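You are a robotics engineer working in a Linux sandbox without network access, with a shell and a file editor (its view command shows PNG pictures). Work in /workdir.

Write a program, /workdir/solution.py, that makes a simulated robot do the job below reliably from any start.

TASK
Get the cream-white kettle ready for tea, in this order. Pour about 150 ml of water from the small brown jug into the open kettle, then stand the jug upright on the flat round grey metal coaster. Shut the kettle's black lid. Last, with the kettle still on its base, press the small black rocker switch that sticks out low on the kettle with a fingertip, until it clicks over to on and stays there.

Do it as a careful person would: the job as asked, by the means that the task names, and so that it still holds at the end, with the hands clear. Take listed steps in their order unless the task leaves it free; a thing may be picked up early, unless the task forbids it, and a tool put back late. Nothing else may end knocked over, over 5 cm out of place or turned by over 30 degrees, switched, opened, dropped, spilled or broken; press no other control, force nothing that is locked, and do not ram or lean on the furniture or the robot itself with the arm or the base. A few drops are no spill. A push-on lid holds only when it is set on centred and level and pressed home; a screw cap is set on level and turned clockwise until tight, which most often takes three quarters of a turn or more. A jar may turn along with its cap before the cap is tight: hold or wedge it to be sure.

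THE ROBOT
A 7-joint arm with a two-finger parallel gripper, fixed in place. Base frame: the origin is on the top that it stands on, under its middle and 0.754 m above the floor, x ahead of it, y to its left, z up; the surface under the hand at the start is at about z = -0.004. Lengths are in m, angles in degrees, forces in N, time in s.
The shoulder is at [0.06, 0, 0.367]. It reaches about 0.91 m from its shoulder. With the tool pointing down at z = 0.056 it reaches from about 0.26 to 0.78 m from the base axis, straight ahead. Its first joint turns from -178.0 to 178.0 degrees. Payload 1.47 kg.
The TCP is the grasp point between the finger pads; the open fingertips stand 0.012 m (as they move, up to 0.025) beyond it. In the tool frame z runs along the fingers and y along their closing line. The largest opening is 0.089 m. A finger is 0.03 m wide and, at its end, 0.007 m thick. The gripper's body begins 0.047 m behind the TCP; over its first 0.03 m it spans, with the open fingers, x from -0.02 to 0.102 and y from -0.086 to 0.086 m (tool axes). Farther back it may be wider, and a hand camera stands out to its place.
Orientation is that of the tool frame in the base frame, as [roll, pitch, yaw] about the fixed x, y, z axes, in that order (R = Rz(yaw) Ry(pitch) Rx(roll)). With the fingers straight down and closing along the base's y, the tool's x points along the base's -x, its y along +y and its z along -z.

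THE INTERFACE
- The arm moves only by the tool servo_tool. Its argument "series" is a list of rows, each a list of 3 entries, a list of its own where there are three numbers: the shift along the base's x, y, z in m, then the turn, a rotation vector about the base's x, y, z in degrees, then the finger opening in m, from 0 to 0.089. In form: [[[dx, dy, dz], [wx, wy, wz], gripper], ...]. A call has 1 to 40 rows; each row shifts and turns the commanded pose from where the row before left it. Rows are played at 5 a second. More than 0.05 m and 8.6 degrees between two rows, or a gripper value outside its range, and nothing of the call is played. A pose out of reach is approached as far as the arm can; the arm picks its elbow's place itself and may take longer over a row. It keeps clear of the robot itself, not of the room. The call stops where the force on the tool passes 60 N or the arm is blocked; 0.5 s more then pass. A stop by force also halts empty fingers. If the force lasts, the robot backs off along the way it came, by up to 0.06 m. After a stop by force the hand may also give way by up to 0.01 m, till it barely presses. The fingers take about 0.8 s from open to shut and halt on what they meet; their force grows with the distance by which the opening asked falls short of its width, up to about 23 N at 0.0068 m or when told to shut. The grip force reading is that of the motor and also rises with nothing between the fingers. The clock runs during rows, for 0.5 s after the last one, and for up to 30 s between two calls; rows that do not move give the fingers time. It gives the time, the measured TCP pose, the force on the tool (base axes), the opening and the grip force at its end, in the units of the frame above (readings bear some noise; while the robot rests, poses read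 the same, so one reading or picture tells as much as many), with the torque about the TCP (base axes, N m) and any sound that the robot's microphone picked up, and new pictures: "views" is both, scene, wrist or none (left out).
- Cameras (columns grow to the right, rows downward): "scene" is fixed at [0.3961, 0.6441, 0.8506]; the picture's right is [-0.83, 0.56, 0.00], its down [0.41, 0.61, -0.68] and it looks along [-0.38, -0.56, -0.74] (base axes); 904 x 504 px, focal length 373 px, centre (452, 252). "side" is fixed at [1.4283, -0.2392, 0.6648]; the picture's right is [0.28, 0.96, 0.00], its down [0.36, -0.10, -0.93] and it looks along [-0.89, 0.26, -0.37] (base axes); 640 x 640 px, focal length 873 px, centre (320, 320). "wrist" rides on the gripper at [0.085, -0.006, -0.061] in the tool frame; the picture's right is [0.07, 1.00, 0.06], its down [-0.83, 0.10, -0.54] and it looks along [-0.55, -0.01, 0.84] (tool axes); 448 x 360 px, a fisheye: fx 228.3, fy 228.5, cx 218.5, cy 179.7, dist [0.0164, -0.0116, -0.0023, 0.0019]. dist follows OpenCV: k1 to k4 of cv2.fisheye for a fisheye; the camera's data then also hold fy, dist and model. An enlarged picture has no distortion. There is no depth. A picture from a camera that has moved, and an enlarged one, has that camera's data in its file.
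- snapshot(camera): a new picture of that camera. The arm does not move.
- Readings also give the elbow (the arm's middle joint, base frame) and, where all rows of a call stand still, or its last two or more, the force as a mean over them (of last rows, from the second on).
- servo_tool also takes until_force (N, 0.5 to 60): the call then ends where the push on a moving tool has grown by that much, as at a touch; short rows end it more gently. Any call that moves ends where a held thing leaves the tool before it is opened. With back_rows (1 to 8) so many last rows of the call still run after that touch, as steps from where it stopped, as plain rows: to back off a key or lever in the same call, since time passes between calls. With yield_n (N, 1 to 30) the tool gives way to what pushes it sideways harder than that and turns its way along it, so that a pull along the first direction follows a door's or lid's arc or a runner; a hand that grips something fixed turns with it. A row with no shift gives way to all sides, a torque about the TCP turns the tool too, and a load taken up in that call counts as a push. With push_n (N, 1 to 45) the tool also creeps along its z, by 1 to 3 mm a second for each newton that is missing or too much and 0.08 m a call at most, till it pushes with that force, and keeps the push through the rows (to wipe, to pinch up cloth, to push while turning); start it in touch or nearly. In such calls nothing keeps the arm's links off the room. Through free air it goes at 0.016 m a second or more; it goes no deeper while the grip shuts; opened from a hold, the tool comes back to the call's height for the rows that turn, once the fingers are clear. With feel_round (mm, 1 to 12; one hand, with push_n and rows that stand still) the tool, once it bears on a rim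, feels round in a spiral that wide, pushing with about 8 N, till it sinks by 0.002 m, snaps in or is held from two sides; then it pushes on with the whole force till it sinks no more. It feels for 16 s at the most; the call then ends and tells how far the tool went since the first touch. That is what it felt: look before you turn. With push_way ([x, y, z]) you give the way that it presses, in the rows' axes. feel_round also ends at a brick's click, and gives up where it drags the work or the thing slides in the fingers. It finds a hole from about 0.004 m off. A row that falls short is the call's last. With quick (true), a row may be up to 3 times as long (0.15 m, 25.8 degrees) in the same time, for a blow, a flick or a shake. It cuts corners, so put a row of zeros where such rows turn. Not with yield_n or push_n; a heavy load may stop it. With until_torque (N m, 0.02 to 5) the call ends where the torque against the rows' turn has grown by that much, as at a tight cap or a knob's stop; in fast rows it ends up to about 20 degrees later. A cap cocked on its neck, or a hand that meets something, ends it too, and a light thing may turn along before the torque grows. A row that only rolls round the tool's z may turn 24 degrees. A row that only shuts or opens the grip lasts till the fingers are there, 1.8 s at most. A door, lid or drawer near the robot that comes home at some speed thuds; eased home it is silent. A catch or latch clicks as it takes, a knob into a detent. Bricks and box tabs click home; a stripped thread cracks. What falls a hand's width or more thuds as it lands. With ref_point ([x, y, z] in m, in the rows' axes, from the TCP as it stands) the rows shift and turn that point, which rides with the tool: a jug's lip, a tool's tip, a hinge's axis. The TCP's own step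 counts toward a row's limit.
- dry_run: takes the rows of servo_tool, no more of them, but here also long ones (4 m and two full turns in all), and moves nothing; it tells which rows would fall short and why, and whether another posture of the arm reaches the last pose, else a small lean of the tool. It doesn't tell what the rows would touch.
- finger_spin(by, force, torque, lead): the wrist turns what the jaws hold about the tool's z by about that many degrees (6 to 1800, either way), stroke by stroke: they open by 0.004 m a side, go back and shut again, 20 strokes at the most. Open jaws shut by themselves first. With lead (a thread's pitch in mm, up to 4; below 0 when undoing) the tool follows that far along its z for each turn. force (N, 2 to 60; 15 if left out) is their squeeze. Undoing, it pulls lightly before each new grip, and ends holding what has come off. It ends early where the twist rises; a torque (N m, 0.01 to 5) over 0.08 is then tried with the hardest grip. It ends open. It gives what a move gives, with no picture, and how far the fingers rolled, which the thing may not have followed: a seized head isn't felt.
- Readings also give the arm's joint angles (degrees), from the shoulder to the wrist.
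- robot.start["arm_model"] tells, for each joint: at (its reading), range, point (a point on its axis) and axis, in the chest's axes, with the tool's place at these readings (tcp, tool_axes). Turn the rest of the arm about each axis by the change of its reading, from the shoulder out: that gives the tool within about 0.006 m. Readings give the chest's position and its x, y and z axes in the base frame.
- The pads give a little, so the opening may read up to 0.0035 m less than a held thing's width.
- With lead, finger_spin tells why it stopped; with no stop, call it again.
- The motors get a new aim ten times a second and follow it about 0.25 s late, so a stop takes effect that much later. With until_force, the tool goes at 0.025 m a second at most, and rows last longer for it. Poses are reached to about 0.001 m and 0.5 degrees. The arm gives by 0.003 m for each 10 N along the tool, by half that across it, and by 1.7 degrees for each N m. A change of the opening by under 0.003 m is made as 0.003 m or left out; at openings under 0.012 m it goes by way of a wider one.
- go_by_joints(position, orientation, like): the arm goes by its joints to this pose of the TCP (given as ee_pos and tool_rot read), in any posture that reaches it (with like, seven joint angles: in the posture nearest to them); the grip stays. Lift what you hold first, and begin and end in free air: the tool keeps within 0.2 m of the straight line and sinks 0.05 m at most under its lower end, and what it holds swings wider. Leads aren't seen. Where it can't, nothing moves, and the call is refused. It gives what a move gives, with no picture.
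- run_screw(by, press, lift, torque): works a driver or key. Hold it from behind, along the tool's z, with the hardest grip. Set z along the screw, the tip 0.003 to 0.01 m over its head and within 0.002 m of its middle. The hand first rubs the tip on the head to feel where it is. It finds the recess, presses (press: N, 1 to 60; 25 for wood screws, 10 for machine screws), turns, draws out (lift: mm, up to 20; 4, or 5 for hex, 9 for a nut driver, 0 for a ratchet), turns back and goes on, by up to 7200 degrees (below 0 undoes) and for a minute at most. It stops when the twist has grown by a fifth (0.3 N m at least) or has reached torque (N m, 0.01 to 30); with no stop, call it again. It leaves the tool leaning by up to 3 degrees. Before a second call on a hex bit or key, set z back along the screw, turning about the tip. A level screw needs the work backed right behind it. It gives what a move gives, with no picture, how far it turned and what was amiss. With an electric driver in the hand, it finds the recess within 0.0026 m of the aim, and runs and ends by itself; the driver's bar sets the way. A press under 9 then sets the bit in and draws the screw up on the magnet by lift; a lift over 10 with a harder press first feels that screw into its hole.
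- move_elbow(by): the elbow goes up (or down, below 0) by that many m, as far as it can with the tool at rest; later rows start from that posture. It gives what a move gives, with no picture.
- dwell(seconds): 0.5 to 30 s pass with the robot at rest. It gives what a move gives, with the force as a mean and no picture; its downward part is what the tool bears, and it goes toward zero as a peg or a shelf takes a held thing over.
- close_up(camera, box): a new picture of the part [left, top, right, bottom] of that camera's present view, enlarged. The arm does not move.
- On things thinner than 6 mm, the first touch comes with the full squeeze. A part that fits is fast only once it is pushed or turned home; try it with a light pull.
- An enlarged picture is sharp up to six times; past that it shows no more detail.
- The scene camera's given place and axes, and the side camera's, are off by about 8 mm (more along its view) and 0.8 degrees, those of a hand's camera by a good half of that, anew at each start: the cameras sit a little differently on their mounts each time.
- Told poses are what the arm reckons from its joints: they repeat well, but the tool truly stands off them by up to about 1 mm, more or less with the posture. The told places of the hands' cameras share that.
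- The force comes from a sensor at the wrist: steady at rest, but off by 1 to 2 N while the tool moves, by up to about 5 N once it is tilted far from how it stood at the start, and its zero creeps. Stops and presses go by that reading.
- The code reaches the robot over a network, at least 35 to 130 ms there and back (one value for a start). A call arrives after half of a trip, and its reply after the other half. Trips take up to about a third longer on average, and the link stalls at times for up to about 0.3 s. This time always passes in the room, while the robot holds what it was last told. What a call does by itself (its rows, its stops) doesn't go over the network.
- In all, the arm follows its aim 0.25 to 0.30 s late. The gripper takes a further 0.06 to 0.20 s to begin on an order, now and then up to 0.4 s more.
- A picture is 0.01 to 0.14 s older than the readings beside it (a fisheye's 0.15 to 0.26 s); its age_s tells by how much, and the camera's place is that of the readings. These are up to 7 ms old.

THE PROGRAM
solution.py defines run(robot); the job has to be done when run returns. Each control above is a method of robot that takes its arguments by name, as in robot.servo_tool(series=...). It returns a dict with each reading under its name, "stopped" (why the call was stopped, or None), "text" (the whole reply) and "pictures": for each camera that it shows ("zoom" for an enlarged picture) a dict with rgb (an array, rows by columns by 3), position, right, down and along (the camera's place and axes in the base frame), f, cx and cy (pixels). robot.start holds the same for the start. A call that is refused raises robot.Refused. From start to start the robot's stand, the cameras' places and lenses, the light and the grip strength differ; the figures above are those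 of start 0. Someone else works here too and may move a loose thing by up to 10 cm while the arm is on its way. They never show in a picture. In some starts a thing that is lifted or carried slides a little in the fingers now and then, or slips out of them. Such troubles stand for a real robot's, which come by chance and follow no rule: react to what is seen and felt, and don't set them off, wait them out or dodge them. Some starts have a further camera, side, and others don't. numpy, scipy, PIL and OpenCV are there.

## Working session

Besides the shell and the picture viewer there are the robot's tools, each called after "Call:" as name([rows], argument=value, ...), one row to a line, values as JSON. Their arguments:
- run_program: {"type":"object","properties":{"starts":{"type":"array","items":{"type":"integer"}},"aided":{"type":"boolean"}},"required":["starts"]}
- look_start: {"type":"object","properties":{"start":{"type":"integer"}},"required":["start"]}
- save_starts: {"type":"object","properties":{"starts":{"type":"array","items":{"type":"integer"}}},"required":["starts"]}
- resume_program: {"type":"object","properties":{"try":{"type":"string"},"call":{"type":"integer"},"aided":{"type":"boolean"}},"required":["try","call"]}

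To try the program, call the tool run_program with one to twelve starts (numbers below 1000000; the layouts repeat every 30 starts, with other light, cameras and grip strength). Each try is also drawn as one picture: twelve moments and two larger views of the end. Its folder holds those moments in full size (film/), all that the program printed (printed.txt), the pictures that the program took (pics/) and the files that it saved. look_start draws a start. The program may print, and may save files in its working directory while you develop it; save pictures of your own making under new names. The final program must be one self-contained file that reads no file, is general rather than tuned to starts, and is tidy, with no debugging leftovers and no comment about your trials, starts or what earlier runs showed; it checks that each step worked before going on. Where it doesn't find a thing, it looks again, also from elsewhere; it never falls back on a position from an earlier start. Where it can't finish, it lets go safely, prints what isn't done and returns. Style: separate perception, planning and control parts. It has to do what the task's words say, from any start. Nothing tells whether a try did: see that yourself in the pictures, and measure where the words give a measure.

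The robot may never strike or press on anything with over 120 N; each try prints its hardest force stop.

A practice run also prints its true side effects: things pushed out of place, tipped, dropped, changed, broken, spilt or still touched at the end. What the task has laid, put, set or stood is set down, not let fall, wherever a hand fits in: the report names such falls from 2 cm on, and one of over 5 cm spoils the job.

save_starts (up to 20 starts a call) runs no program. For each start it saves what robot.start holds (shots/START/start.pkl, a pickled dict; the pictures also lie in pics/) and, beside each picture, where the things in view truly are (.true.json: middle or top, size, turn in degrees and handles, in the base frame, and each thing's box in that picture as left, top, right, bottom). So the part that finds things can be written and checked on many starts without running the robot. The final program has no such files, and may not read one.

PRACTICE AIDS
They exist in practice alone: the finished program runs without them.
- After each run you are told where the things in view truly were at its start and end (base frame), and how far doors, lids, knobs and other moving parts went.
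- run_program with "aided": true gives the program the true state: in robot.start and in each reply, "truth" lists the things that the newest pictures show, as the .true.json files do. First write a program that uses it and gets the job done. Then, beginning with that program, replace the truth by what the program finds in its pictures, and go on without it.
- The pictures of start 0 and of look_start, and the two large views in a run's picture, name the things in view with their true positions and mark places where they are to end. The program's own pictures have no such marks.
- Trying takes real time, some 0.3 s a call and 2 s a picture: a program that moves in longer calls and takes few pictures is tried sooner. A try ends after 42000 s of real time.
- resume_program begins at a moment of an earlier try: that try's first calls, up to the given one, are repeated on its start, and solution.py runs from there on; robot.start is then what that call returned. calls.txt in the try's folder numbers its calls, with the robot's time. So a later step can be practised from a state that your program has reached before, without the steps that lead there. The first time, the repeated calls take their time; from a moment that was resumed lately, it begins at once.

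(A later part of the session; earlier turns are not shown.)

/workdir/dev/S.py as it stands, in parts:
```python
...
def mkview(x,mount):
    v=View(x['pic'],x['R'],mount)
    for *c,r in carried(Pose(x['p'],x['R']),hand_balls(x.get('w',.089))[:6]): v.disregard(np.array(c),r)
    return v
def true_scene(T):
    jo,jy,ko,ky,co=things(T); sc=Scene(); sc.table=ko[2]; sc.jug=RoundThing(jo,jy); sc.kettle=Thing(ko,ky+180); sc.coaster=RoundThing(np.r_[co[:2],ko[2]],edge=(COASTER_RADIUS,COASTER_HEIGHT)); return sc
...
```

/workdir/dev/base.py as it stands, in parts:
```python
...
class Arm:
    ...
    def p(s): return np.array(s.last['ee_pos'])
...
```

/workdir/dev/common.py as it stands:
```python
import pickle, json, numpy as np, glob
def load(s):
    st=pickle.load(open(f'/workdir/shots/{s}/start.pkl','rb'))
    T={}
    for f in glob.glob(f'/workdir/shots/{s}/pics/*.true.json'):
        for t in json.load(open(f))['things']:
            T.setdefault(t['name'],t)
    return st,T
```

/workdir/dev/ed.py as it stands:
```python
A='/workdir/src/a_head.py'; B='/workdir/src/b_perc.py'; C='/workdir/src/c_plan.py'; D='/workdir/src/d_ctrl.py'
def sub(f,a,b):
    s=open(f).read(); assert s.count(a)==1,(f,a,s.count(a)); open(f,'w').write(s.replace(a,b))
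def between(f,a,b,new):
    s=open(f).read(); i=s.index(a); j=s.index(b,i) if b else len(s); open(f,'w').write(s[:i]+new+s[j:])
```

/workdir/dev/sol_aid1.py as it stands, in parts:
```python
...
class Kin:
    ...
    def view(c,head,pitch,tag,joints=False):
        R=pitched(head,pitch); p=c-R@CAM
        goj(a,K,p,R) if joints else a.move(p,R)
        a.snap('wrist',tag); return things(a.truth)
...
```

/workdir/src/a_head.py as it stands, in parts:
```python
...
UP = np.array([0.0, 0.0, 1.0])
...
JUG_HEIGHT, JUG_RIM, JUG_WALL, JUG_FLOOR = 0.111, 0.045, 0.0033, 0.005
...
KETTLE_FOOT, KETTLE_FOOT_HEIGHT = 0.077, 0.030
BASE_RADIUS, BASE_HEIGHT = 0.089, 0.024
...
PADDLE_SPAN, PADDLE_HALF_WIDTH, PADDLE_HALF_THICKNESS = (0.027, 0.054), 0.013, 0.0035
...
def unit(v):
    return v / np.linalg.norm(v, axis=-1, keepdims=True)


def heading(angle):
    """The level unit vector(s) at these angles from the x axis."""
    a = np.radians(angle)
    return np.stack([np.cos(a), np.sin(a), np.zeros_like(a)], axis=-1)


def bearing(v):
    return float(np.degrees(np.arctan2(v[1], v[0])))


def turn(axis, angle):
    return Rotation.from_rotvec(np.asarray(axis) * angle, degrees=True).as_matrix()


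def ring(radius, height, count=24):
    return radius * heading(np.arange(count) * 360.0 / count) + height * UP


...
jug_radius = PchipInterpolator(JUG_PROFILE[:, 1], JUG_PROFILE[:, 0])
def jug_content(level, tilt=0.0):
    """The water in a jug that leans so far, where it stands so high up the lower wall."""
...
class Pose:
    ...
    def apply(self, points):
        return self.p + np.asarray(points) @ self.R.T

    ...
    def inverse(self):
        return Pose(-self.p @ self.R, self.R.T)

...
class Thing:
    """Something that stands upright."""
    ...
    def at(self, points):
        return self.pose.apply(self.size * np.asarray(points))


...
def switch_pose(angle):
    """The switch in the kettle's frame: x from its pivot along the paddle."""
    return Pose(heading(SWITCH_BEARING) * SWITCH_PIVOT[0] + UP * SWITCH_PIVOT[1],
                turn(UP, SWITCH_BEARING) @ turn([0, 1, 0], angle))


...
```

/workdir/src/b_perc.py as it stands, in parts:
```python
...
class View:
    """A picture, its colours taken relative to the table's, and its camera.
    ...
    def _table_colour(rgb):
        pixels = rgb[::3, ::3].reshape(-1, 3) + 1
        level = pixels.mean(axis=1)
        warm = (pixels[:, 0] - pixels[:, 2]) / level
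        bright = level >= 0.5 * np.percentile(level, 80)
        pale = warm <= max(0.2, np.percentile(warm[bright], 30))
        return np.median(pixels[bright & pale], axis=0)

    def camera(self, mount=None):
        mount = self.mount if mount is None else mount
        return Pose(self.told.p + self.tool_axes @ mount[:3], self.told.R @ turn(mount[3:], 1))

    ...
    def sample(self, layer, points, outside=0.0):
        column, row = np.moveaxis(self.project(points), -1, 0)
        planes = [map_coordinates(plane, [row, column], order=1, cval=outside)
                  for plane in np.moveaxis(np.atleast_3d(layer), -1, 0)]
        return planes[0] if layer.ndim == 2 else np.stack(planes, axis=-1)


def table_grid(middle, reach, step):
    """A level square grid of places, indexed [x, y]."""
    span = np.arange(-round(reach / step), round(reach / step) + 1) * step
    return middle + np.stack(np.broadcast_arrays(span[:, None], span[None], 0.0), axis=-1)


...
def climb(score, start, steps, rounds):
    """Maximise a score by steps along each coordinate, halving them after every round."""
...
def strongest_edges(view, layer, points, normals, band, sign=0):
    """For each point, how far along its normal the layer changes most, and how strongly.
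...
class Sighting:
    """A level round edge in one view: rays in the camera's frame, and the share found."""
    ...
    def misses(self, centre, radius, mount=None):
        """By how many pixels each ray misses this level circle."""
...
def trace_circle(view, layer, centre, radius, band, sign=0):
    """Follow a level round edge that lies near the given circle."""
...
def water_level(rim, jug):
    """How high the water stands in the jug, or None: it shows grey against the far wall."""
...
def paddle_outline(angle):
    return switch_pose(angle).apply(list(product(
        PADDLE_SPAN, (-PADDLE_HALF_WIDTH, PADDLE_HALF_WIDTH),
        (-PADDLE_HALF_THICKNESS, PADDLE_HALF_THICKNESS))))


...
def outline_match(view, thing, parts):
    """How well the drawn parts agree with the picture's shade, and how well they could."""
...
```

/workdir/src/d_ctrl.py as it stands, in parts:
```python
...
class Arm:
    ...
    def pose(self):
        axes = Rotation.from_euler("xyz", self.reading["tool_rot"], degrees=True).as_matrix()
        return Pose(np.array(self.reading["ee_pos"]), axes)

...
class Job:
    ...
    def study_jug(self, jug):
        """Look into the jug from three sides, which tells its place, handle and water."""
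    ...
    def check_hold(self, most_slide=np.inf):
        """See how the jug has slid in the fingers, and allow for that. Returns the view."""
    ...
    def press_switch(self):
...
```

View /workdir/dev/v.png

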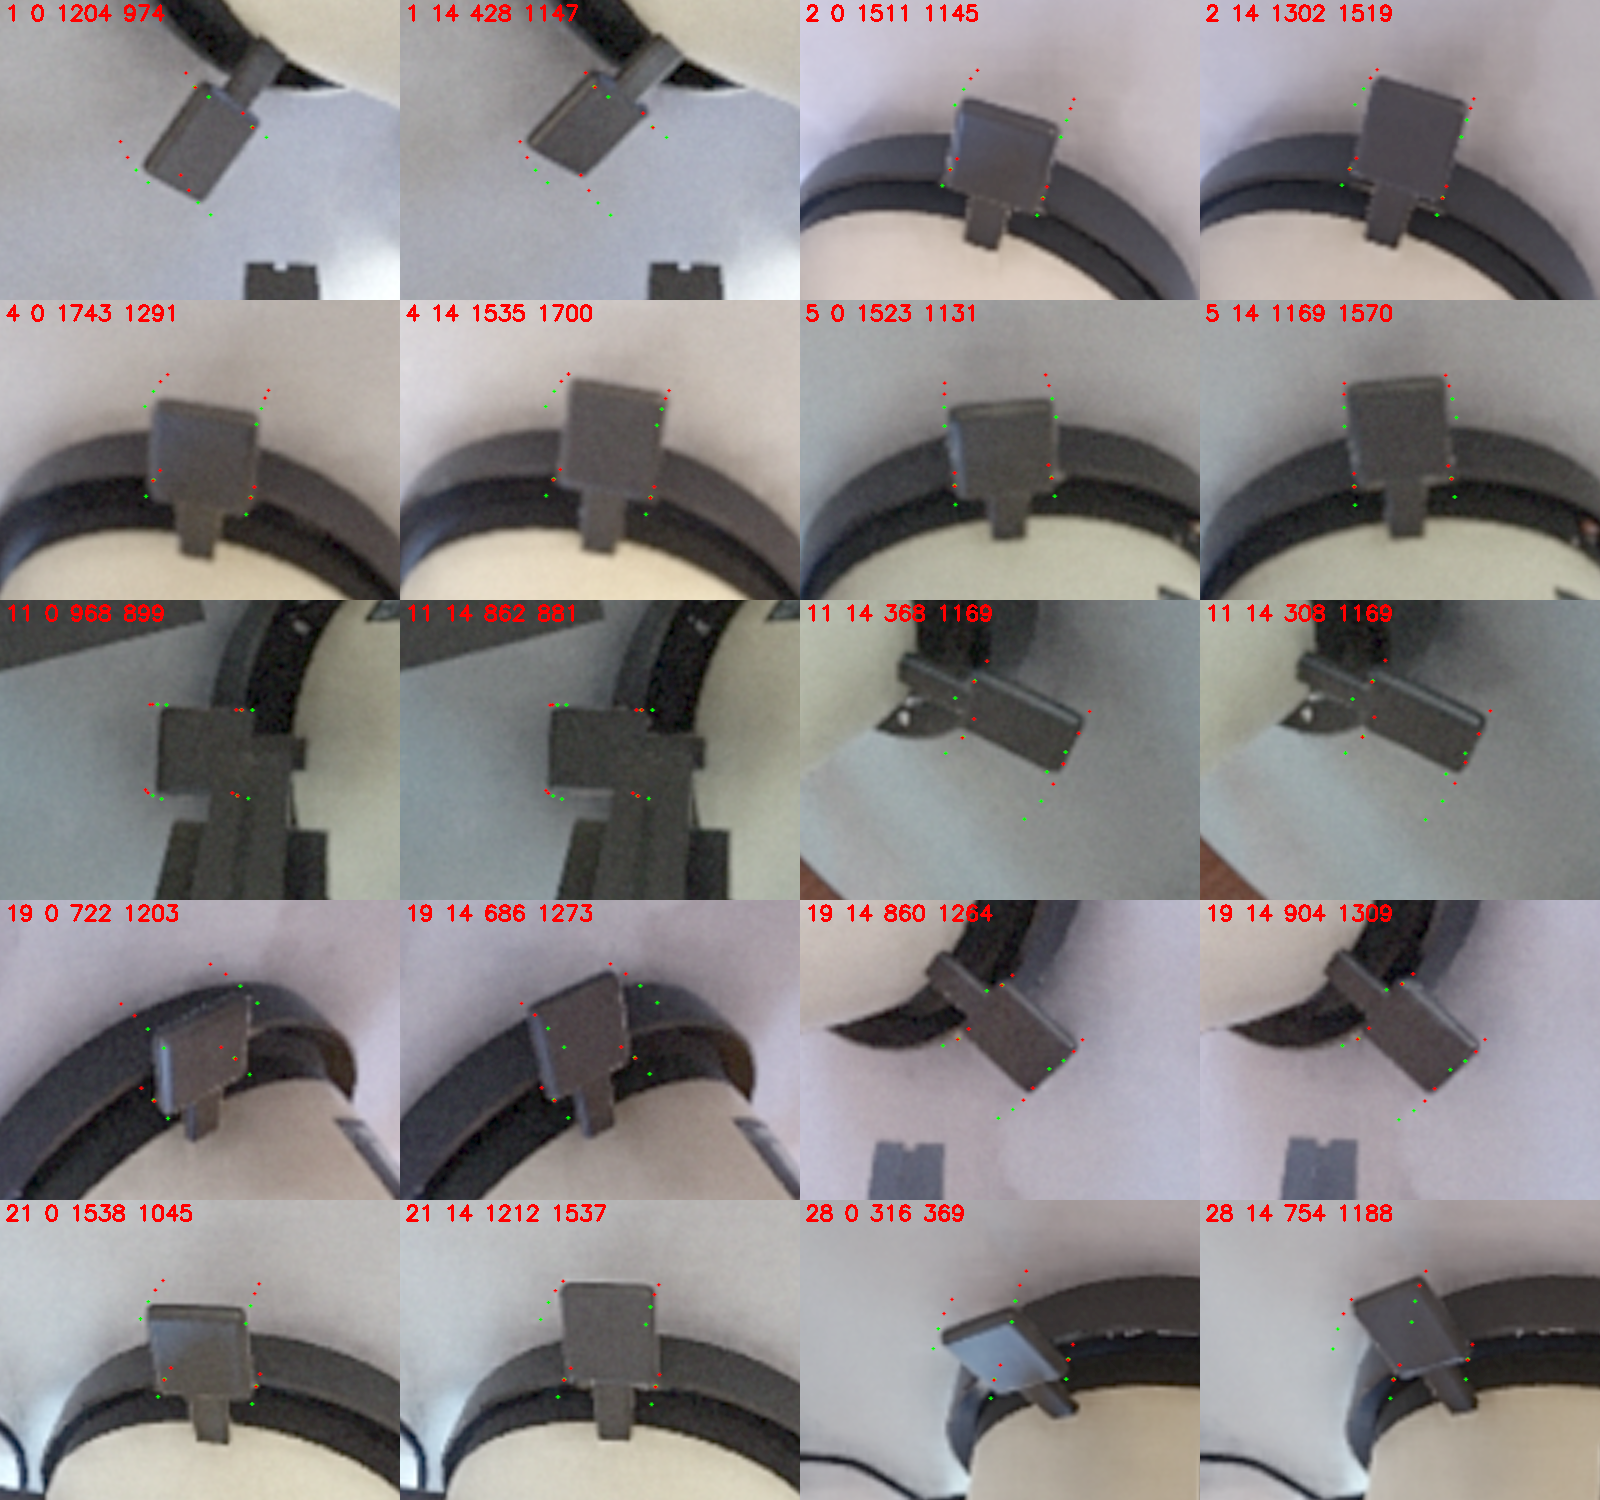

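```bash
cd /workdir/dev && cat > q3.py <<'E'
from S import *
rng=np.random.default_rng(0)
def stem(): return switch_pose(0).apply(list(product((0.004,PADDLE_SPAN[0]),(-.005,.005),(-.003,.003))))
def foot_parts():
    body=np.vstack([ring(KETTLE_FOOT,KETTLE_FOOT_HEIGHT),ring(KETTLE_FOOT-.004,.08)])
    return [(np.vstack([ring(BASE_RADIUS,0),ring(BASE_RADIUS,BASE_HEIGHT)]),1.),(body,0),(stem(),1.),(paddle_outline(0),1.)]
def A(v,k):
    P=foot_parts()
    mv=lambda b:Thing(k.at([b[0],b[1],0]),k.yaw+b[2])
    return mv(climb(lambda b:outline_match(v,mv(b),P)[0]-10*np.sum((b/np.array([.003,.003,3]))**2),np.zeros(3),[.003,.003,3.],3))
def Y(v,k):
    P=foot_parts()
    return Thing(k.foot,k.yaw+max(np.arange(-8,8.1,.5),key=lambda y:outline_match(v,Thing(k.foot,k.yaw+y),P)[0]-y*y))
fs=[sorted(glob.glob(d+'/*press_switch.pkl'))[:1] for d in sorted(glob.glob('../runs/0*'))]
for f in sum(fs,[]):
    x=pickle.load(open(f,'rb')); v=mkview(x,x['mount']); k=true_scene(x['truth']).kettle; c=paddle_outline(0).mean(0); E={}
    Rr=turn(UP,k.yaw+120)
    for i in range(8):
        g=Thing(k.foot+rng.normal(0,1,3)*[.0025,.0025,.001],k.yaw+rng.normal(0,3))
        for n,fn in dict(none=lambda v,k:k,old=fit_paddle,A=A,Y=Y).items(): E.setdefault(n,[]).append(((fn(v,g).at(c)-k.at(c))@Rr)[:2]*1e3)
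    print(f[8:19],*[f'{n} {np.abs(e).max(0)}' for n,e in E.items()],np.mean(E['A'],0))
E
python3 q3.py
```

```text
009_start0/ none [3.2 7.7] old [1.4 1.3] A [1.4 1.3] Y [3.2 0.8] [ 0.  -0.4]
009_start26 none [ 4.  12.1] old [ 8.  23.5] A [2.7 4.2] Y [3.8 4.8] [-0.9 -0.7]
011_start1/ none [ 4.9 14. ] old [3.8 4.8] A [1.  4.9] Y [4.9 3.7] [ 0.6 -1.2]
011_start11 none [ 5.6 11. ] old [8.5 1.6] A [2.9 3. ] Y [5.6 4.2] [ 1.7 -2.2]
011_start12 none [ 3.3 14.6] old [1.6 3.4] A [2.7 0.8] Y [3.3 0.9] [-1.3  0. ]
011_start13 none [ 3.3 13.2] old [2.1 3. ] A [3.  1.2] Y [3.2 0.8] [-1.4  0.5]
011_start19 none [ 3.1 19.4] old [11.5 31. ] A [ 4.6 10.1] Y [ 3.1 13.6] [3.9 0.7]
011_start2/ none [ 4.3 10.8] old [3.3 1.2] A [4.5 0.9] Y [4.5 1.2] [-2.4 -0.1]
011_start21 none [ 3.  15.2] old [1.8 4.8] A [1.8 2.7] Y [2.9 1.5] [-0.9 -0.3]
011_start28 none [ 3.9 25.5] old [ 4.9 27.2] A [ 2.6 14.2] Y [ 4.1 12.8] [ 2.1 -7.7]
011_start30 none [3.2 9.6] old [2.1 2. ] A [3.  1.4] Y [3. 1.] [-1.7 -0.4]
011_start4/ none [6.  6.8] old [2.2 1.6] A [2.2 2.2] Y [6.  1.6] [ 1.1 -1.1]
011_start5/ none [ 5.7 12.4] old [1.  1.5] A [1.1 0.5] Y [5.8 1.3] [0.1 0.1]
```

```bash
cd /workdir/dev && cat > q4.py <<'E'
from S import *
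rng=np.random.default_rng(0)
def base_share(view,kettle):
    spokes=heading(bearing(view.camera().p-kettle.foot)+np.linspace(-55,55,30))
    table,base,body=(view.sample(view.light,kettle.foot+r*spokes+h*UP) for r,h in((BASE_RADIUS+.013,0),(BASE_RADIUS,BASE_HEIGHT*.85),(KETTLE_FOOT-.003,.065)))
    return np.mean(base<0.7*np.minimum(table,body))
fs=[sorted(glob.glob(d+'/*check_hold.pkl'))[1:2] for d in sorted(glob.glob('../runs/011*'))]+[sorted(glob.glob(d+'/*press_switch.pkl'))[:5:2] for d in sorted(glob.glob('../runs/0*'))]
for f in sum(fs,[]):
    x=pickle.load(open(f,'rb')); v=mkview(x,x['mount']); k=true_scene(x['truth']).kettle
    o=[]
    for r in(0,.006,.02,.03,.05):
        e=[base_share(v,Thing(k.foot+d)) for d in ring(r,0,12)]; o.append(f'{min(e):.2f}-{max(e):.2f}')
    print(f[8:30],*o)
E
python3 q4.py
```

```text
011_start1/09_check_ho 0.93-0.93 0.73-1.00 0.00-0.50 0.00-0.33 0.00-0.20
011_start11/09_check_h 0.97-0.97 0.63-1.00 0.00-0.53 0.00-0.37 0.00-0.20
011_start12/09_check_h 0.60-0.60 0.07-0.77 0.00-0.37 0.00-0.27 0.00-0.13
011_start13/09_check_h 0.73-0.73 0.47-0.77 0.00-0.43 0.00-0.30 0.00-0.17
011_start19/09_check_h 0.90-0.90 0.60-1.00 0.00-0.53 0.00-0.33 0.00-0.17
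011_start2/09_check_ho 0.73-0.73 0.17-0.83 0.00-0.43 0.00-0.30 0.00-0.17
011_start21/09_check_h 0.77-0.77 0.47-0.80 0.00-0.47 0.00-0.30 0.00-0.20
011_start28/09_check_h 0.77-0.77 0.50-0.83 0.00-0.50 0.00-0.33 0.00-0.20
011_start3/09_check_ho 0.67-0.67 0.13-1.00 0.00-0.40 0.00-0.30 0.00-0.17
011_start30/09_check_h 0.20-0.20 0.00-0.83 0.00-0.33 0.00-0.20 0.00-0.10
011_start4/09_check_ho 0.10-0.10 0.00-0.73 0.00-0.30 0.00-0.20 0.00-0.10
011_start5/09_check_ho 0.80-0.80 0.53-0.83 0.00-0.43 0.00-0.30 0.00-0.17
009_start0/67_press_sw 0.87-0.87 0.73-0.90 0.33-0.70 0.00-0.63 0.00-0.47
009_start26/27_press_s 0.97-0.97 0.77-0.93 0.57-0.93 0.07-0.77 0.00-0.50
011_start1/32_press_sw 0.77-0.77 0.57-0.77 0.00-0.67 0.00-0.50 0.00-0.33
011_start11/32_press_s 0.60-0.60 0.57-0.70 0.20-0.63 0.03-0.57 0.00-0.37
011_start11/36_press_s 0.57-0.57 0.53-0.63 0.30-0.67 0.00-0.67 0.00-0.60
011_start12/22_press_s 0.87-0.87 0.67-0.87 0.40-0.83 0.00-0.63 0.00-0.47
011_start13/22_press_s 0.90-0.90 0.73-0.97 0.23-0.70 0.00-0.57 0.00-0.37
011_start19/22_press_s 0.73-0.73 0.77-1.00 0.50-0.87 0.30-0.77 0.00-0.50
011_start19/26_press_s 0.60-0.60 0.60-0.87 0.50-0.77 0.07-0.70 0.00-0.57
011_start19/30_press_s 0.77-0.77 0.70-0.87 0.00-0.67 0.00-0.67 0.00-0.47
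011_start2/22_press_sw 0.87-0.87 0.73-0.90 0.33-0.93 0.00-0.63 0.00-0.40
011_start21/32_press_s 0.93-0.93 0.80-0.97 0.47-0.73 0.00-0.57 0.00-0.40
011_start28/22_press_s 0.77-0.77 0.73-0.83 0.53-0.93 0.27-0.70 0.00-0.60
011_start28/26_press_s 0.87-0.87 0.80-0.93 0.67-0.93 0.27-0.70 0.00-0.50
011_start28/30_press_s 0.87-0.87 0.77-0.93 0.63-0.97 0.30-0.70 0.00-0.53
011_start30/32_press_s 0.87-0.87 0.77-0.93 0.40-0.87 0.00-0.63 0.00-0.47
011_start4/22_press_sw 0.90-0.90 0.73-1.00 0.47-0.80 0.00-0.63 0.00-0.43
011_start5/22_press_sw 0.93-0.93 0.77-1.00 0.43-0.77 0.00-0.63 0.00-0.43
```

```bash
cd /workdir/dev && python3 - <<'E'
from ed import *
between('q4.py','    table,base,body','fs=[','''    light=view.sample(view.light,kettle.foot+BASE_HEIGHT*UP+spokes*(BASE_RADIUS+np.linspace(-.012,.008,11))[:,None,None])
    table,body=(view.sample(view.light,kettle.foot+r*spokes+h*UP) for r,h in((BASE_RADIUS+.018,0),(KETTLE_FOOT-.012,.065)))
    return np.mean(light.min(axis=0)<0.6*np.minimum(table,body))
''')
E
python3 q4.py
```

```text
011_start1/09_check_ho 0.97-0.97 0.93-1.00 0.17-0.87 0.00-0.60 0.00-0.33
011_start11/09_check_h 1.00-1.00 1.00-1.00 0.43-0.90 0.07-0.63 0.00-0.33
011_start12/09_check_h 0.77-0.77 0.73-0.80 0.03-0.73 0.00-0.53 0.00-0.33
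011_start13/09_check_h 0.77-0.77 0.73-0.80 0.17-0.77 0.00-0.57 0.00-0.33
011_start19/09_check_h 1.00-1.00 1.00-1.00 0.30-0.93 0.00-0.67 0.00-0.33
011_start2/09_check_ho 0.87-0.87 0.83-0.90 0.20-0.83 0.00-0.63 0.00-0.33
011_start21/09_check_h 0.80-0.80 0.73-0.83 0.20-0.77 0.00-0.57 0.00-0.30
011_start28/09_check_h 0.80-0.80 0.80-0.83 0.20-0.77 0.00-0.57 0.00-0.33
011_start3/09_check_ho 1.00-1.00 1.00-1.00 0.00-0.87 0.00-0.57 0.00-0.33
011_start30/09_check_h 0.83-0.83 0.83-0.87 0.00-0.73 0.00-0.50 0.00-0.27
011_start4/09_check_ho 0.77-0.77 0.73-0.80 0.00-0.70 0.00-0.50 0.00-0.27
011_start5/09_check_ho 0.83-0.83 0.80-0.83 0.13-0.80 0.00-0.57 0.00-0.33
009_start0/67_press_sw 0.90-0.90 0.90-1.00 0.73-0.93 0.20-0.77 0.00-0.53
009_start26/27_press_s 1.00-1.00 1.00-1.00 0.73-1.00 0.43-0.90 0.00-0.67
011_start1/32_press_sw 0.73-0.73 0.73-0.77 0.57-0.80 0.00-0.73 0.00-0.50
011_start11/32_press_s 0.80-0.80 0.73-0.93 0.60-0.83 0.13-0.90 0.00-0.70
011_start11/36_press_s 0.60-0.60 0.57-0.60 0.40-0.63 0.00-0.70 0.00-0.73
011_start12/22_press_s 1.00-1.00 1.00-1.00 0.80-0.93 0.23-0.77 0.00-0.60
011_start13/22_press_s 1.00-1.00 0.93-1.00 0.83-1.00 0.30-0.80 0.00-0.50
011_start19/22_press_s 0.97-0.97 0.97-1.00 0.60-1.00 0.43-0.93 0.00-0.67
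011_start19/26_press_s 0.93-0.93 0.80-0.97 0.67-1.00 0.10-0.87 0.00-0.70
011_start19/30_press_s 0.83-0.83 0.83-0.97 0.63-0.93 0.00-0.73 0.00-0.70
011_start2/22_press_sw 1.00-1.00 1.00-1.00 0.80-1.00 0.33-0.77 0.00-0.50
011_start21/32_press_s 1.00-1.00 1.00-1.00 0.87-1.00 0.30-0.90 0.00-0.60
011_start28/22_press_s 1.00-1.00 0.90-1.00 0.80-1.00 0.23-0.97 0.03-0.67
011_start28/26_press_s 1.00-1.00 0.93-1.00 0.70-1.00 0.20-1.00 0.00-0.63
011_start28/30_press_s 1.00-1.00 0.93-1.00 0.77-1.00 0.17-1.00 0.00-0.67
011_start30/32_press_s 1.00-1.00 1.00-1.00 0.80-0.97 0.30-0.77 0.00-0.57
011_start4/22_press_sw 1.00-1.00 0.93-1.00 0.83-0.97 0.23-0.93 0.00-0.57
011_start5/22_press_sw 1.00-1.00 1.00-1.00 0.70-1.00 0.23-0.93 0.00-0.57
```

```bash
cd /workdir/dev && cat > q5.py <<'E'
from S import *
ims=[]
for s in (4,13,30):
  for f in sorted(glob.glob(f'../runs/011_start{s}/*study_jug.pkl'))[:6]:
    z=pickle.load(open(f,'rb'))['zoom']
    if not ims: print({k:(v if k!='rgb' else v.shape) for k,v in z.items()})
    ims.append(cv2.resize(z['rgb'][...,::-1],(320,320)))
cv2.imwrite('v.png',np.vstack([np.hstack(ims[i:i+6]) for i in range(0,18,6)]))
E
python3 q5.py; cd ..; for s in 1 2 3 4 5 11 12 13 19 21 28 30; do echo "$s $(grep water_level runs/011_start$s/dev.txt | awk '{printf "%.1f%s",$3*1000,(NR%3?" ":" | ")}') size $(grep -o 'size [0-9.]*' runs/011_start$s/dev.txt | awk '{print $2}' | sed -n '2p;$p' | tr '\n' ' ')"; done
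```

```text
{'position': array([ 0.6, -0.2,  0.2]), 'right': array([-0.2, -1. ,  0. ]), 'down': array([-0.9,  0.2,  0.5]), 'along': array([-0.5,  0.1, -0.9]), 'f': 558.3, 'cx': 258.1, 'cy': 323.4, 'age_s': 0.191, 'rgb': (448, 448, 3)}
1 47.5 45.5 49.2 | 47.0 46.2 49.2 | 20.8 20.5 21.5 |  size 0.995 0.991 
2 51.0 48.2 52.5 | 26.2 25.7 26.7 |  size 0.994 0.991 
3 56.3 56.2 59.2 | 56.3 56.0 58.5 |  size 0.995 0.991 
4 52.0 51.3 54.8 | 29.3 29.5 30.5 |  size 0.991 0.989 
5 52.0 49.7 53.0 | 28.3 27.8 29.3 |  size 0.997 0.993 
11 54.5 55.0 55.5 | 32.8 33.5 33.5 | 29.3 29.5 29.8 |  size 0.995 0.992 
12 48.0 48.7 51.2 | 26.0 26.0 25.8 |  size 0.999 0.999 
13 54.0 53.0 55.5 | 28.5 28.0 28.8 |  size 0.991 0.990 
19 52.0 53.0 53.2 | 30.0 30.3 30.3 |  size 0.994 0.994 
21 53.7 52.2 55.8 | 54.2 52.2 56.0 | 30.8 30.3 31.2 |  size 0.994 0.991 
28 52.2 50.7 56.0 | 28.8 28.3 29.5 |  size 0.991 0.990 
30 53.0 52.0 55.0 | 32.0 31.8 32.5 | 28.3 27.8 29.0 |  size 0.996 0.993 
```

View /workdir/dev/v.png

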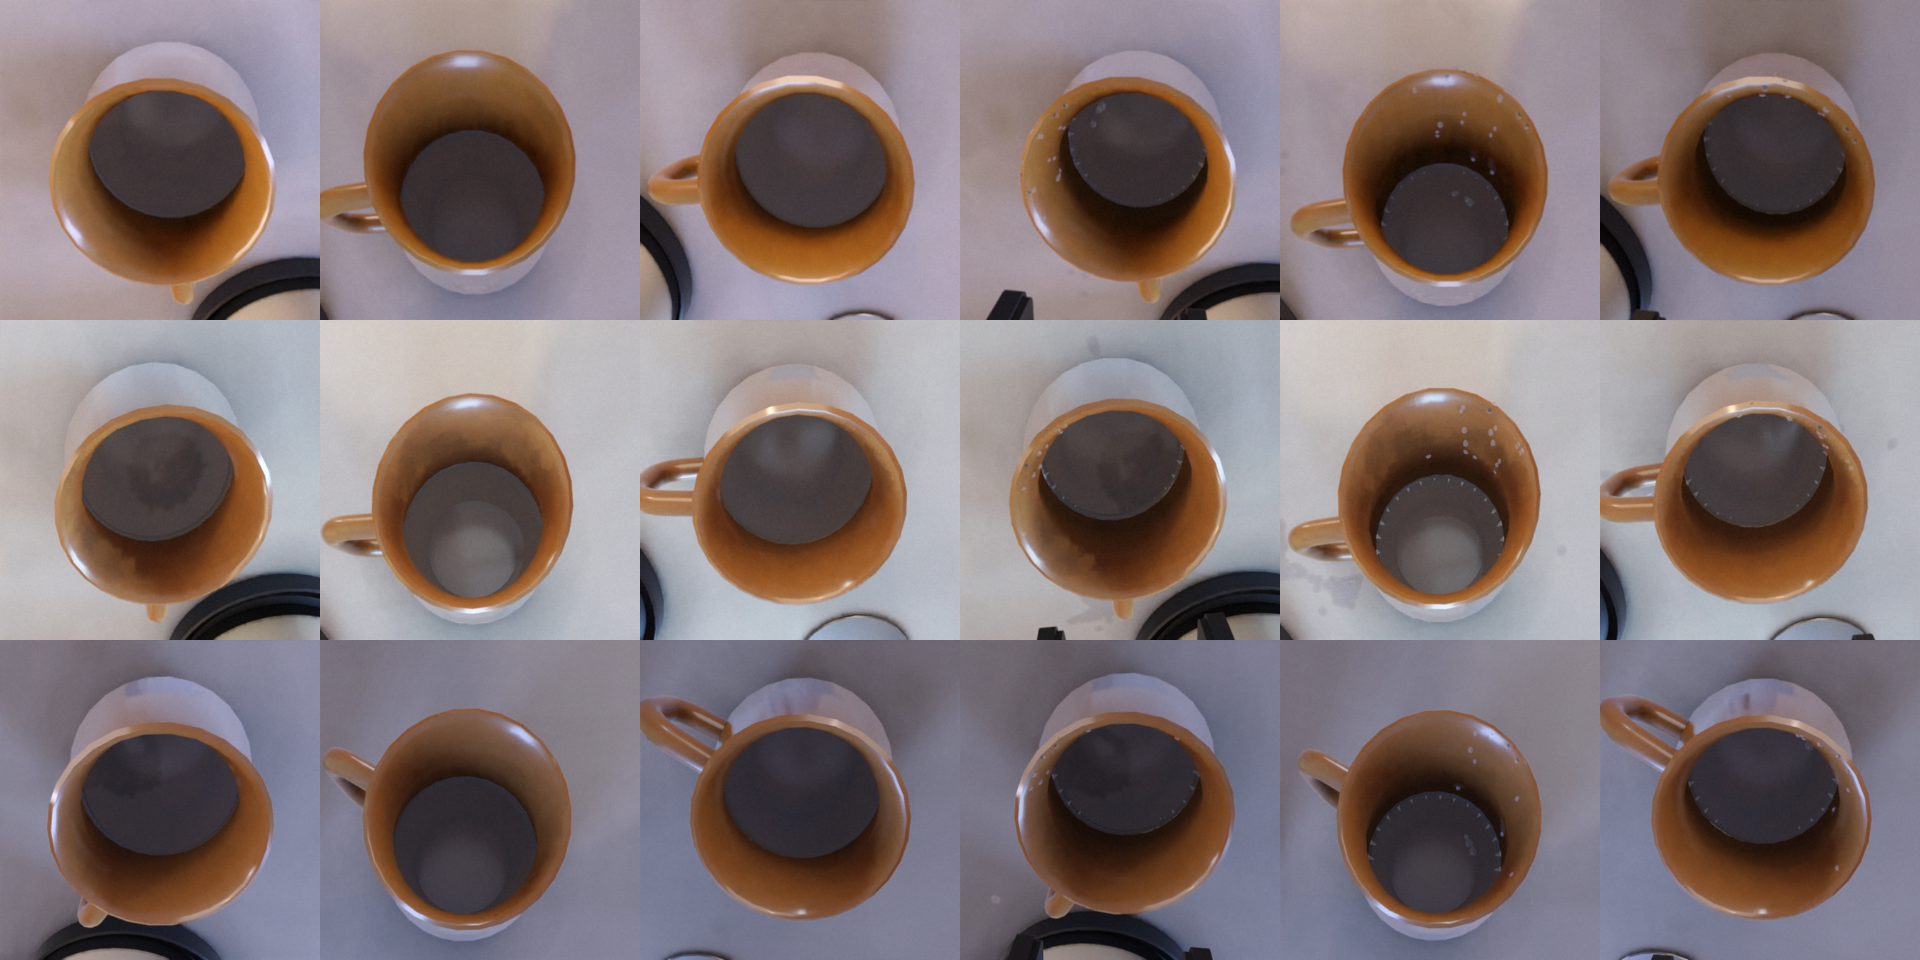

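```bash
cd /workdir/dev && cat > q6.py <<'E'
from S import *
def zview(x,mount):
    v=mkview(x,mount); z=View(x['zoom'],x['R'],mount.copy())
    z.mount[3:]=z.told.R.T@v.told.R@mount[3:]
    rgb=cv2.GaussianBlur(np.asarray(x['zoom']['rgb'],np.float32),(0,0),1.0); c=rgb/View._table_colour(x['pic']['rgb'].astype(np.float32))
    z.warmth=c[...,0]-c[...,2]; z.tint=z.warmth/(c[...,0]+c[...,2]+.08); return z
rows=[]
for s in (1,2,3,4,5,11,12,13,19,21,28,30):
  fs=sorted(glob.glob(f'../runs/011_start{s}/*study_jug.pkl'))[:6 if s==3 else 9]
  mount=pickle.load(open(sorted(glob.glob(f'../runs/011_start{s}/*check_hold.pkl'))[-1],'rb'))['mount']; prev=None
  for i in range(0,len(fs),3):
    xs=[pickle.load(open(f,'rb')) for f in fs[i:i+3]]; jug=true_scene(xs[-1]['truth']).jug
    zs=[zview(x,mount) for x in xs]; rims=[trace_circle(z,z.warmth,jug.foot+JUG_HEIGHT*UP,JUG_RIM,.006,-1) for z in zs]
    R=least_squares(lambda p:np.concatenate([r.misses(p[:3],p[3]) for r in rims]),[*jug.at(JUG_HEIGHT*UP),JUG_RIM]).x
    lv=[water_level(r,jug) for r in rims]; l=np.mean(lv)
    W=[]
    for z in zs:
        sp=heading(bearing(jug.foot-z.camera().p)+np.linspace(-65,65,41)); P=jug.foot+sp*(jug_radius(l)-JUG_WALL)+UP*l
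        o,_=strongest_edges(z,z.tint,P,sp,.004,1); W.append(Sighting(z,unit(z.camera().inverse().apply(P+sp*o[:,None])),1,0,0))
    w=least_squares(lambda p:np.concatenate([r.misses(p[:3],p[3]) for r in W]),[*jug.at(l*UP),.042],loss='soft_l1',f_scale=.5).x
    h=w[2]-jug.foot[2]; rows.append((h,w[3],l))
    print(s,'rim z,r',(R[2:]-[jug.foot[2],0])*1e3,'zoom lv',np.array(lv)*1e3,f'tri h {h*1e3:.1f} r {w[3]*1e3:.1f} model r {(jug_radius(h)-JUG_WALL)*1e3:.1f}','off',((w[:3]-R[:3])@turn(UP,jug.yaw))[:2]*1e3,f'V {jug_content(l):.0f} {jug_content(h):.0f}',*([f'poured {prev[0]-jug_content(l):.0f} {prev[1]-jug_content(h):.0f}'] if prev else []))
    prev=prev or (jug_content(l),jug_content(h))
E
python3 q6.py
```

```text
1 rim z,r [109.6  44.6] zoom lv [44.8 44.  45.8] tri h 45.5 r 43.4 model r 44.0 off [-0.1  0.2] V 219 223
1 rim z,r [109.6  44.7] zoom lv [44.8 44.2 45.5] tri h 44.7 r 43.8 model r 44.2 off [-0.1  0.1] V 219 218 poured 0 5
1 rim z,r [109.7  44.6] zoom lv [29.  19.3 20.5] tri h 23.5 r 39.3 model r 42.2 off [-0.2  0.2] V 85 89 poured 133 134
2 rim z,r [110.3  44.8] zoom lv [48.8 48.  49.7] tri h 49.2 r 43.1 model r 43.4 off [-0.1  0.2] V 243 245
2 rim z,r [110.3  44.8] zoom lv [25.2 24.8 25.8] tri h 27.9 r 41.4 model r 43.3 off [-0.1  0.2] V 98 114 poured 145 131
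3 rim z,r [109.6  44.6] zoom lv [53.5 53.5 53.5] tri h 53.4 r 42.1 model r 42.5 off [-0.1  0. ] V 270 269
3 rim z,r [109.8  44.6] zoom lv [53.5 53.2 54. ] tri h 53.7 r 42.0 model r 42.4 off [-0.1  0.1] V 270 271 poured 0 -1
4 rim z,r [110.3  44.7] zoom lv [49.  49.  49.2] tri h 48.1 r 43.6 model r 43.6 off [0.1 0. ] V 244 238
4 rim z,r [110.4  44.7] zoom lv [27.5 27.8 27.5] tri h 29.0 r 42.5 model r 43.6 off [ 0. -0.] V 112 120 poured 132 118
5 rim z,r [110.5  44.9] zoom lv [48.5 49.  49.2] tri h 49.6 r 43.0 model r 43.3 off [-0.2 -0. ] V 243 247
5 rim z,r [110.8  44.8] zoom lv [26.8 26.3 27.8] tri h 29.8 r 42.0 model r 43.8 off [-0.4  0. ] V 108 125 poured 135 122
11 rim z,r [110.9  44.7] zoom lv [52.5 53.  52.5] tri h 53.3 r 42.3 model r 42.5 off [-0.1 -0. ] V 265 269
11 rim z,r [110.7  44.7] zoom lv [32.  31.7 31.8] tri h 32.1 r 43.9 model r 44.2 off [ 0.  -0.1] V 137 139 poured 128 129
11 rim z,r [110.9  44.7] zoom lv [28.2 28.  28.2] tri h 31.1 r 42.2 model r 44.0 off [-0.1  0. ] V 116 133 poured 150 135
12 rim z,r [112.   45.1] zoom lv [46.5 47.8 46.5] tri h 47.5 r 43.8 model r 43.7 off [-0.1 -0.3] V 231 235
12 rim z,r [111.8  45.2] zoom lv [24.8 24.8 24.2] tri h 27.3 r 41.7 model r 43.2 off [ 0.  -0.3] V 95 110 poured 137 125
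13 rim z,r [109.7  44.8] zoom lv [51.8 53.  52. ] tri h 52.1 r 42.2 model r 42.8 off [-0.1 -0.1] V 263 261
13 rim z,r [110.1  44.7] zoom lv [27.  26.8 27. ] tri h 29.0 r 42.1 model r 43.6 off [-0.1 -0. ] V 108 121 poured 155 141
19 rim z,r [110.9  44.8] zoom lv [50.  50.2 49.7] tri h 50.5 r 42.9 model r 43.1 off [-0.  -0.1] V 250 253
19 rim z,r [110.8  44.8] zoom lv [29.3 29.  29. ] tri h 30.8 r 42.8 model r 44.0 off [-0.  -0.2] V 121 132 poured 129 121
21 rim z,r [110.3  44.7] zoom lv [52.  51.  51.8] tri h 52.1 r 42.4 model r 42.8 off [-0.   0.1] V 259 261
21 rim z,r [110.3  44.7] zoom lv [52.  51.3 52. ] tri h 52.2 r 42.4 model r 42.7 off [0. 0.] V 260 262 poured -1 -1
21 rim z,r [110.   44.8] zoom lv [29.8 29.5 29.8] tri h 30.8 r 43.0 model r 44.0 off [-0.1  0.1] V 124 131 poured 135 131
28 rim z,r [109.4  44.6] zoom lv [50.5 49.2 50.5] tri h 50.8 r 42.4 model r 43.1 off [-0.1  0. ] V 250 254
28 rim z,r [109.2  44.7] zoom lv [27.5 27.3 27.8] tri h 28.4 r 42.4 model r 43.5 off [-0.2  0. ] V 112 117 poured 138 137
30 rim z,r [109.9  45. ] zoom lv [50.5 53.  51.2] tri h 49.9 r 43.1 model r 43.2 off [-0.1 -0.1] V 259 249
30 rim z,r [110.3  44.9] zoom lv [30.5 30.3 31. ] tri h 31.3 r 43.4 model r 44.1 off [-0.2  0. ] V 130 134 poured 129 115
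30 rim z,r [110.3  44.9] zoom lv [27.  26.5 27. ] tri h 28.5 r 42.2 model r 43.5 off [-0.2  0. ] V 107 117 poured 152 132
```

```bash
cd /workdir && sed -n '/fit_held_jug/,$p' runs/011_start4/dev.txt | grep -E "servo|dwell|go_by" | cut -c1-140 | head -48
```

```text
  43.1    servo 6  [0.4874, -0.176, 0.1039] [ -20   23   -1  129   -9   30 -159] [0.1, 0.1, -6.7] 0.01   [4s]
  45.2    dwell [0.2, -0.1, -6.2] [-0.19, 0.14, -0.01]
  46.4    servo 28  [0.3388, -0.1206, 0.3103] [-33 -31   5 148   8  65 -28] [-0.4, 0.0, -6.0] 0.01   [19s]
  53.2    dwell [-0.1, -0.3, -6.3] [0.26, -0.01, -0.01]
  54.3    servo 7  [0.3399, -0.1215, 0.3282] [-32  -9 -15 132  29  91 -51] [0.0, 0.1, -5.0] 0.01   [4s]
  56.5    dwell [0.0, 0.4, -5.0] [-0.17, 0.02, -0.02]
  57.7    servo 27  [0.3394, -0.1203, 0.3281] [-32  -9 -16 132  29  91 -51] [0.2, 0.2, -3.5] 0.01   [942s]
  64.0    servo 7  [0.339, -0.1201, 0.311] [-32 -31   4 148   8  66 -28] [-0.1, 0.4, -5.0] 0.01   [256s]
  66.1    dwell [0.0, 0.2, -4.7] [0.14, 0.03, 0.01]
  67.2    servo 28  [0.4877, -0.176, 0.104] [ -15   23   -5  130   -7   29 -161] [0.1, -0.1, -5.3] 0.01   [477s]
  73.8    dwell [0.2, 0.1, -5.2] [-0.19, 0.12, 0.0]
  74.9    servo 4  [0.4886, -0.176, 0.0835] [ -16   26   -5  129   -6   27 -160] [0.1, 0.1, -5.4] 0.01   [95s]
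  76.5    servo 11 3.5 [0.4876, -0.1767, 0.0737] [ -16   28   -5  128   -6   26 -161] [0.0, 0.1, -5.4] 0.01  stopped in row 7: the force on 
  78.6    servo 2  [0.4877, -0.1756, 0.0738] [ -16   28   -5  128   -6   26 -161] [0.2, 0.0, -0.1] 0.0396   [105s]
  80.2    servo 6  [0.4873, -0.1758, 0.1536] [ -17   16   -4  129   -6   37 -161] [-0.2, 0.0, -0.3] 0.04   [117s]
  82.1    servo 24  [0.4922, -0.1386, 0.1919] [ -2   9 -16 130   4  41  -3] [-0.2, -0.1, -0.1] 0.0396   [337s]
  88.8    servo 14  [0.4753, -0.25, 0.1815] [ -31   21   -9  116   30   57 -131] [0.1, 0.1, 0.6] 0.04   [171s]
  93.8    servo 5  [0.5034, -0.1643, 0.2021] [-12  11  -9 126   2  43 -94] [-0.1, 0.1, -0.1] 0.04   [77s]
  97.0    servo 13  [0.488, -0.1764, 0.1537] [ -18   16   -3  129   -8   37 -160] [0.3, 0.2, 0.1] 0.0396   [151s]
 102.1    servo 3  [0.4884, -0.177, 0.1331] [ -15   19   -6  129   -6   34 -161] [0.4, 0.1, -0.2] 0.0396   [62s]
 103.5    servo 12 5 [0.4882, -0.1772, 0.0736] [ -16   28   -6  128   -7   26 -160] [0.1, 0.4, 0.2] 0.0396   [158s]
 106.6    servo 2  [0.4887, -0.1768, 0.0735] [ -16   28   -5  128   -6   26 -160] [0.0, 2.1, 0.9] 0.0096   [83s]
 109.2    servo 6  [0.4879, -0.1773, 0.1033] [ -16   23   -5  129   -7   30 -160] [-0.2, 0.0, -5.5] 0.01   [102s]
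 111.2    dwell [0.0, 0.2, -5.2] [-0.2, 0.09, -0.01]
 112.4    servo 21  [0.4742, -0.3553, 0.108] [ -27   35  -13  108    3   40 -156] [0.1, 0.0, -4.8] 0.01   [271s]
 117.6    dwell [0.1, 0.7, -5.3] [-0.21, 0.17, 0.01]
 118.7    servo 4  [0.4731, -0.3554, 0.0873] [ -28   38  -12  108    3   38 -156] [0.0, 0.4, -5.1] 0.01   [73s]
 120.3    servo 11 3.5 [0.474, -0.3557, 0.0777] [ -28   39  -12  107    4   37 -156] [0.3, 0.0, -3.4] 0.01  stopped in row 8: the force on t
 122.5    servo 2  [0.4735, -0.3553, 0.0775] [ -28   39  -12  107    3   37 -156] [-0.2, 0.5, 0.1] 0.0396   [76s]
 123.9    servo 6  [0.4731, -0.3549, 0.157] [ -27   29  -13  107    1   47 -155] [0.7, -0.1, -0.1] 0.0396   [78s]
 126.9    servo 29  [0.3256, -0.2188, 0.412] [-31 -27  -6 128  -3  78   3] [0.1, 0.3, 0.1] 0.0396   [269s]
 134.7    servo 2  [0.3257, -0.219, 0.4119] [-31 -27  -6 128  -3  78   3] [0.5, 0.3, 0.0] 0.0   [58s]
 136.4    servo 4  [0.4027, -0.2833, 0.4598] [-31  -6  -8 102  -1  84   1] [0.2, 0.5, 0.8] 0.0   [54s]
 137.9 REFUSED go_by_joints it found no way there; nothing moved
 137.9    servo 1  [0.4025, -0.2831, 0.4605] [-31  -7  -8 102  -1  84   1] [0.3, 0.0, 0.2] 0.0   [34s]
 139.0    go_by 0  [0.1982, -0.202, 0.4604] [-85 -48  17 131  12  95 -99] [0.2, 0.2, 0.0] 0.0   [101s]
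 141.8    servo 5  [0.1973, -0.2031, 0.3671] [ -83  -51   19  148   15   82 -100] [0.4, 0.2, 0.2] 0.0   [55s]
 143.7    servo 14 6 [0.1968, -0.2031, 0.2973] [ -82  -50   22  159   18   70 -100] [0.3, 0.2, 0.3] 0.0   [117s]
 147.2    servo 35 12 [0.3212, -0.2086, 0.2815] [-82 -31  41 147  23  60 -85] [0.0, 0.0, 0.3] 0.0   [110s]
 154.8    servo 22 9.9 [0.3216, -0.209, 0.2593] [-82 -29  42 149  23  55 -84] [0.7, 0.3, 0.9] 0.0 click stopped in row 16: the force on the 
 158.6    servo 4  [0.321, -0.2086, 0.3093] [-80 -33  37 144  21  64 -84] [0.4, 0.0, -0.2] 0.0   [3s]
 160.0    servo 8  [0.4766, -0.3337, 0.4598] [-80  17  51  80 -13  89 -57] [0.1, -0.1, 0.1] 0.0   [5s]
 163.1    go_by 0  [0.2607, -0.0983, 0.459] [  25  -56  -15  136  -30  104 -106] [0.6, 0.2, 0.1] 0.0   [5s]
 166.0    servo 12  [0.2608, -0.0975, 0.1285] [ 19 -28 -45 176 -68  39 -80] [0.1, 0.0, -0.8] 0.0   [6s]
 170.5    servo 11 6 [0.2609, -0.112, 0.0773] [ 20   2 -50 170 -87  14 -61] [0.4, -0.1, 0.0] 0.0   [5s]
 173.6    servo 9 6 [0.2592, -0.1117, 0.0617] [ 19  12 -48 166 -98   8 -47] [0.4, -0.3, -0.1] 0.0   [4s]
 176.0    servo 1  [0.2589, -0.1112, 0.0589] [  19   13  -47  165 -101    7  -44] [0.2, 0.2, 0.1] 0.0   [2s]
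 176.9    servo 1  [0.259, -0.1112, 0.0579] [  18   13  -47  165 -102    7  -43] [0.4, 0.0, -0.1] 0.0   [2s]
```

```bash
cd /workdir/dev && cat > wt.py <<'E'
# poured amounts by weight, from the logs
import re,sys,glob,numpy as np
def weights(d):
    segs=[[]]; zero=[[]]; L=open(d+'/dev.txt').read().split('\n'); ev=[]
    for l in L:
        m=re.search(r'servo (\d+) (\S*) \[([^\]]*)\] \[[^\]]*\] \[([^\]]*)\] (\S+)',l)
        if m: ev.append((int(m[1]),m[2],float(m[3].split(',')[2]),float(m[4].split(',')[2]),float(m[5])))
        m=re.search(r'dwell \[([^\]]*)\]',l)
        if m: ev.append((0,'',ev[-1][2],float(m[1].split(',')[2]),ev[-1][4]))
    pours=[i for i,e in enumerate(ev) if e[0]>=27 and e[2]>.25 and .005<e[4]<.02 and ev[i-1][2]>.25]
    for i,(n,u,z,f,w) in enumerate(ev):
        if i in pours: segs.append([]); zero.append([]); continue
        if i+1 in pours or i+2 in pours or u: continue
        if .005<w<.02 and f<-1.5: segs[-1].append(f)
        elif w>.03: zero[-1].append(f)
    return [np.mean(s) for s in segs],[len(s) for s in segs],[np.mean(z[-12:] if k==0 else z[:12]) for k,z in enumerate(zero)]
if __name__=='__main__':
  A=[]
  for d in sorted(glob.glob(sys.argv[1])):
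    w,n,z=weights(d)
    if len(w)>1:
        a=(np.array(w[1:])-w[0])/9.81e-3; b=a-(np.array(z[1:])-z[0])/9.81e-3; A.append((a[0],b[0])); print(d,n,a.round(),b.round(),np.round(z,2))
  print(np.mean(A,0),np.std(A,0)/np.sqrt(len(A)))
E
python3 wt.py '../runs/011*'
```

```text
../runs/011_start1 [9, 10] [124.] [144.] [ 0.08 -0.13]
../runs/011_start11 [4, 9, 10] [126. 156.] [129. 150.] [-0.02 -0.04  0.04]
../runs/011_start12 [4, 10] [147.] [141.] [0.07 0.13]
../runs/011_start13 [4, 10] [147.] [161.] [-0.1  -0.24]
../runs/011_start19 [4, 10] [140.] [133.] [-0.1  -0.04]
../runs/011_start2 [4, 10] [138.] [127.] [0.23 0.34]
../runs/011_start21 [9, 10] [148.] [130.] [-0.17  0.01]
../runs/011_start28 [4, 10] [135.] [133.] [0.06 0.08]
../runs/011_start30 [4, 9, 10] [123. 126.] [131. 135.] [ 0.07 -0.01 -0.02]
../runs/011_start4 [4, 10] [117.] [127.] [ 0.1 -0. ]
../runs/011_start5 [4, 10] [134.] [152.] [ 0.17 -0.01]
[134.43301517 137.14471054] [3.06580652 3.21816756]
```

```bash
cd /workdir/dev && cat > q7.py <<'E'
from S import *
ims=[]
for s in (1,2,4,5,11,12,13,19,21,28,30,30):
  fs=sorted(glob.glob(f'../runs/011_start{s}/*.pkl')); i=[k for k,f in enumerate(fs) if 'press_switch' in f][0]-1
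  x=pickle.load(open(fs[i],'rb')); v=mkview(x,x['mount']); k=true_scene(x['truth']).kettle
  g=k.pose.apply(table_grid(np.array([.06,0,0]),.24,.001)); im=np.clip((v.sample(v.colour,g)-.4)*300,0,255).astype(np.uint8)[...,::-1].copy()
  cv2.putText(im,str(s),(5,20),0,.7,(0,0,255),2); ims.append(im)
cv2.imwrite('v.png',np.vstack([np.hstack(ims[i:i+4]) for i in range(0,12,4)]))
E
python3 q7.py
```

```text
(no output)
```

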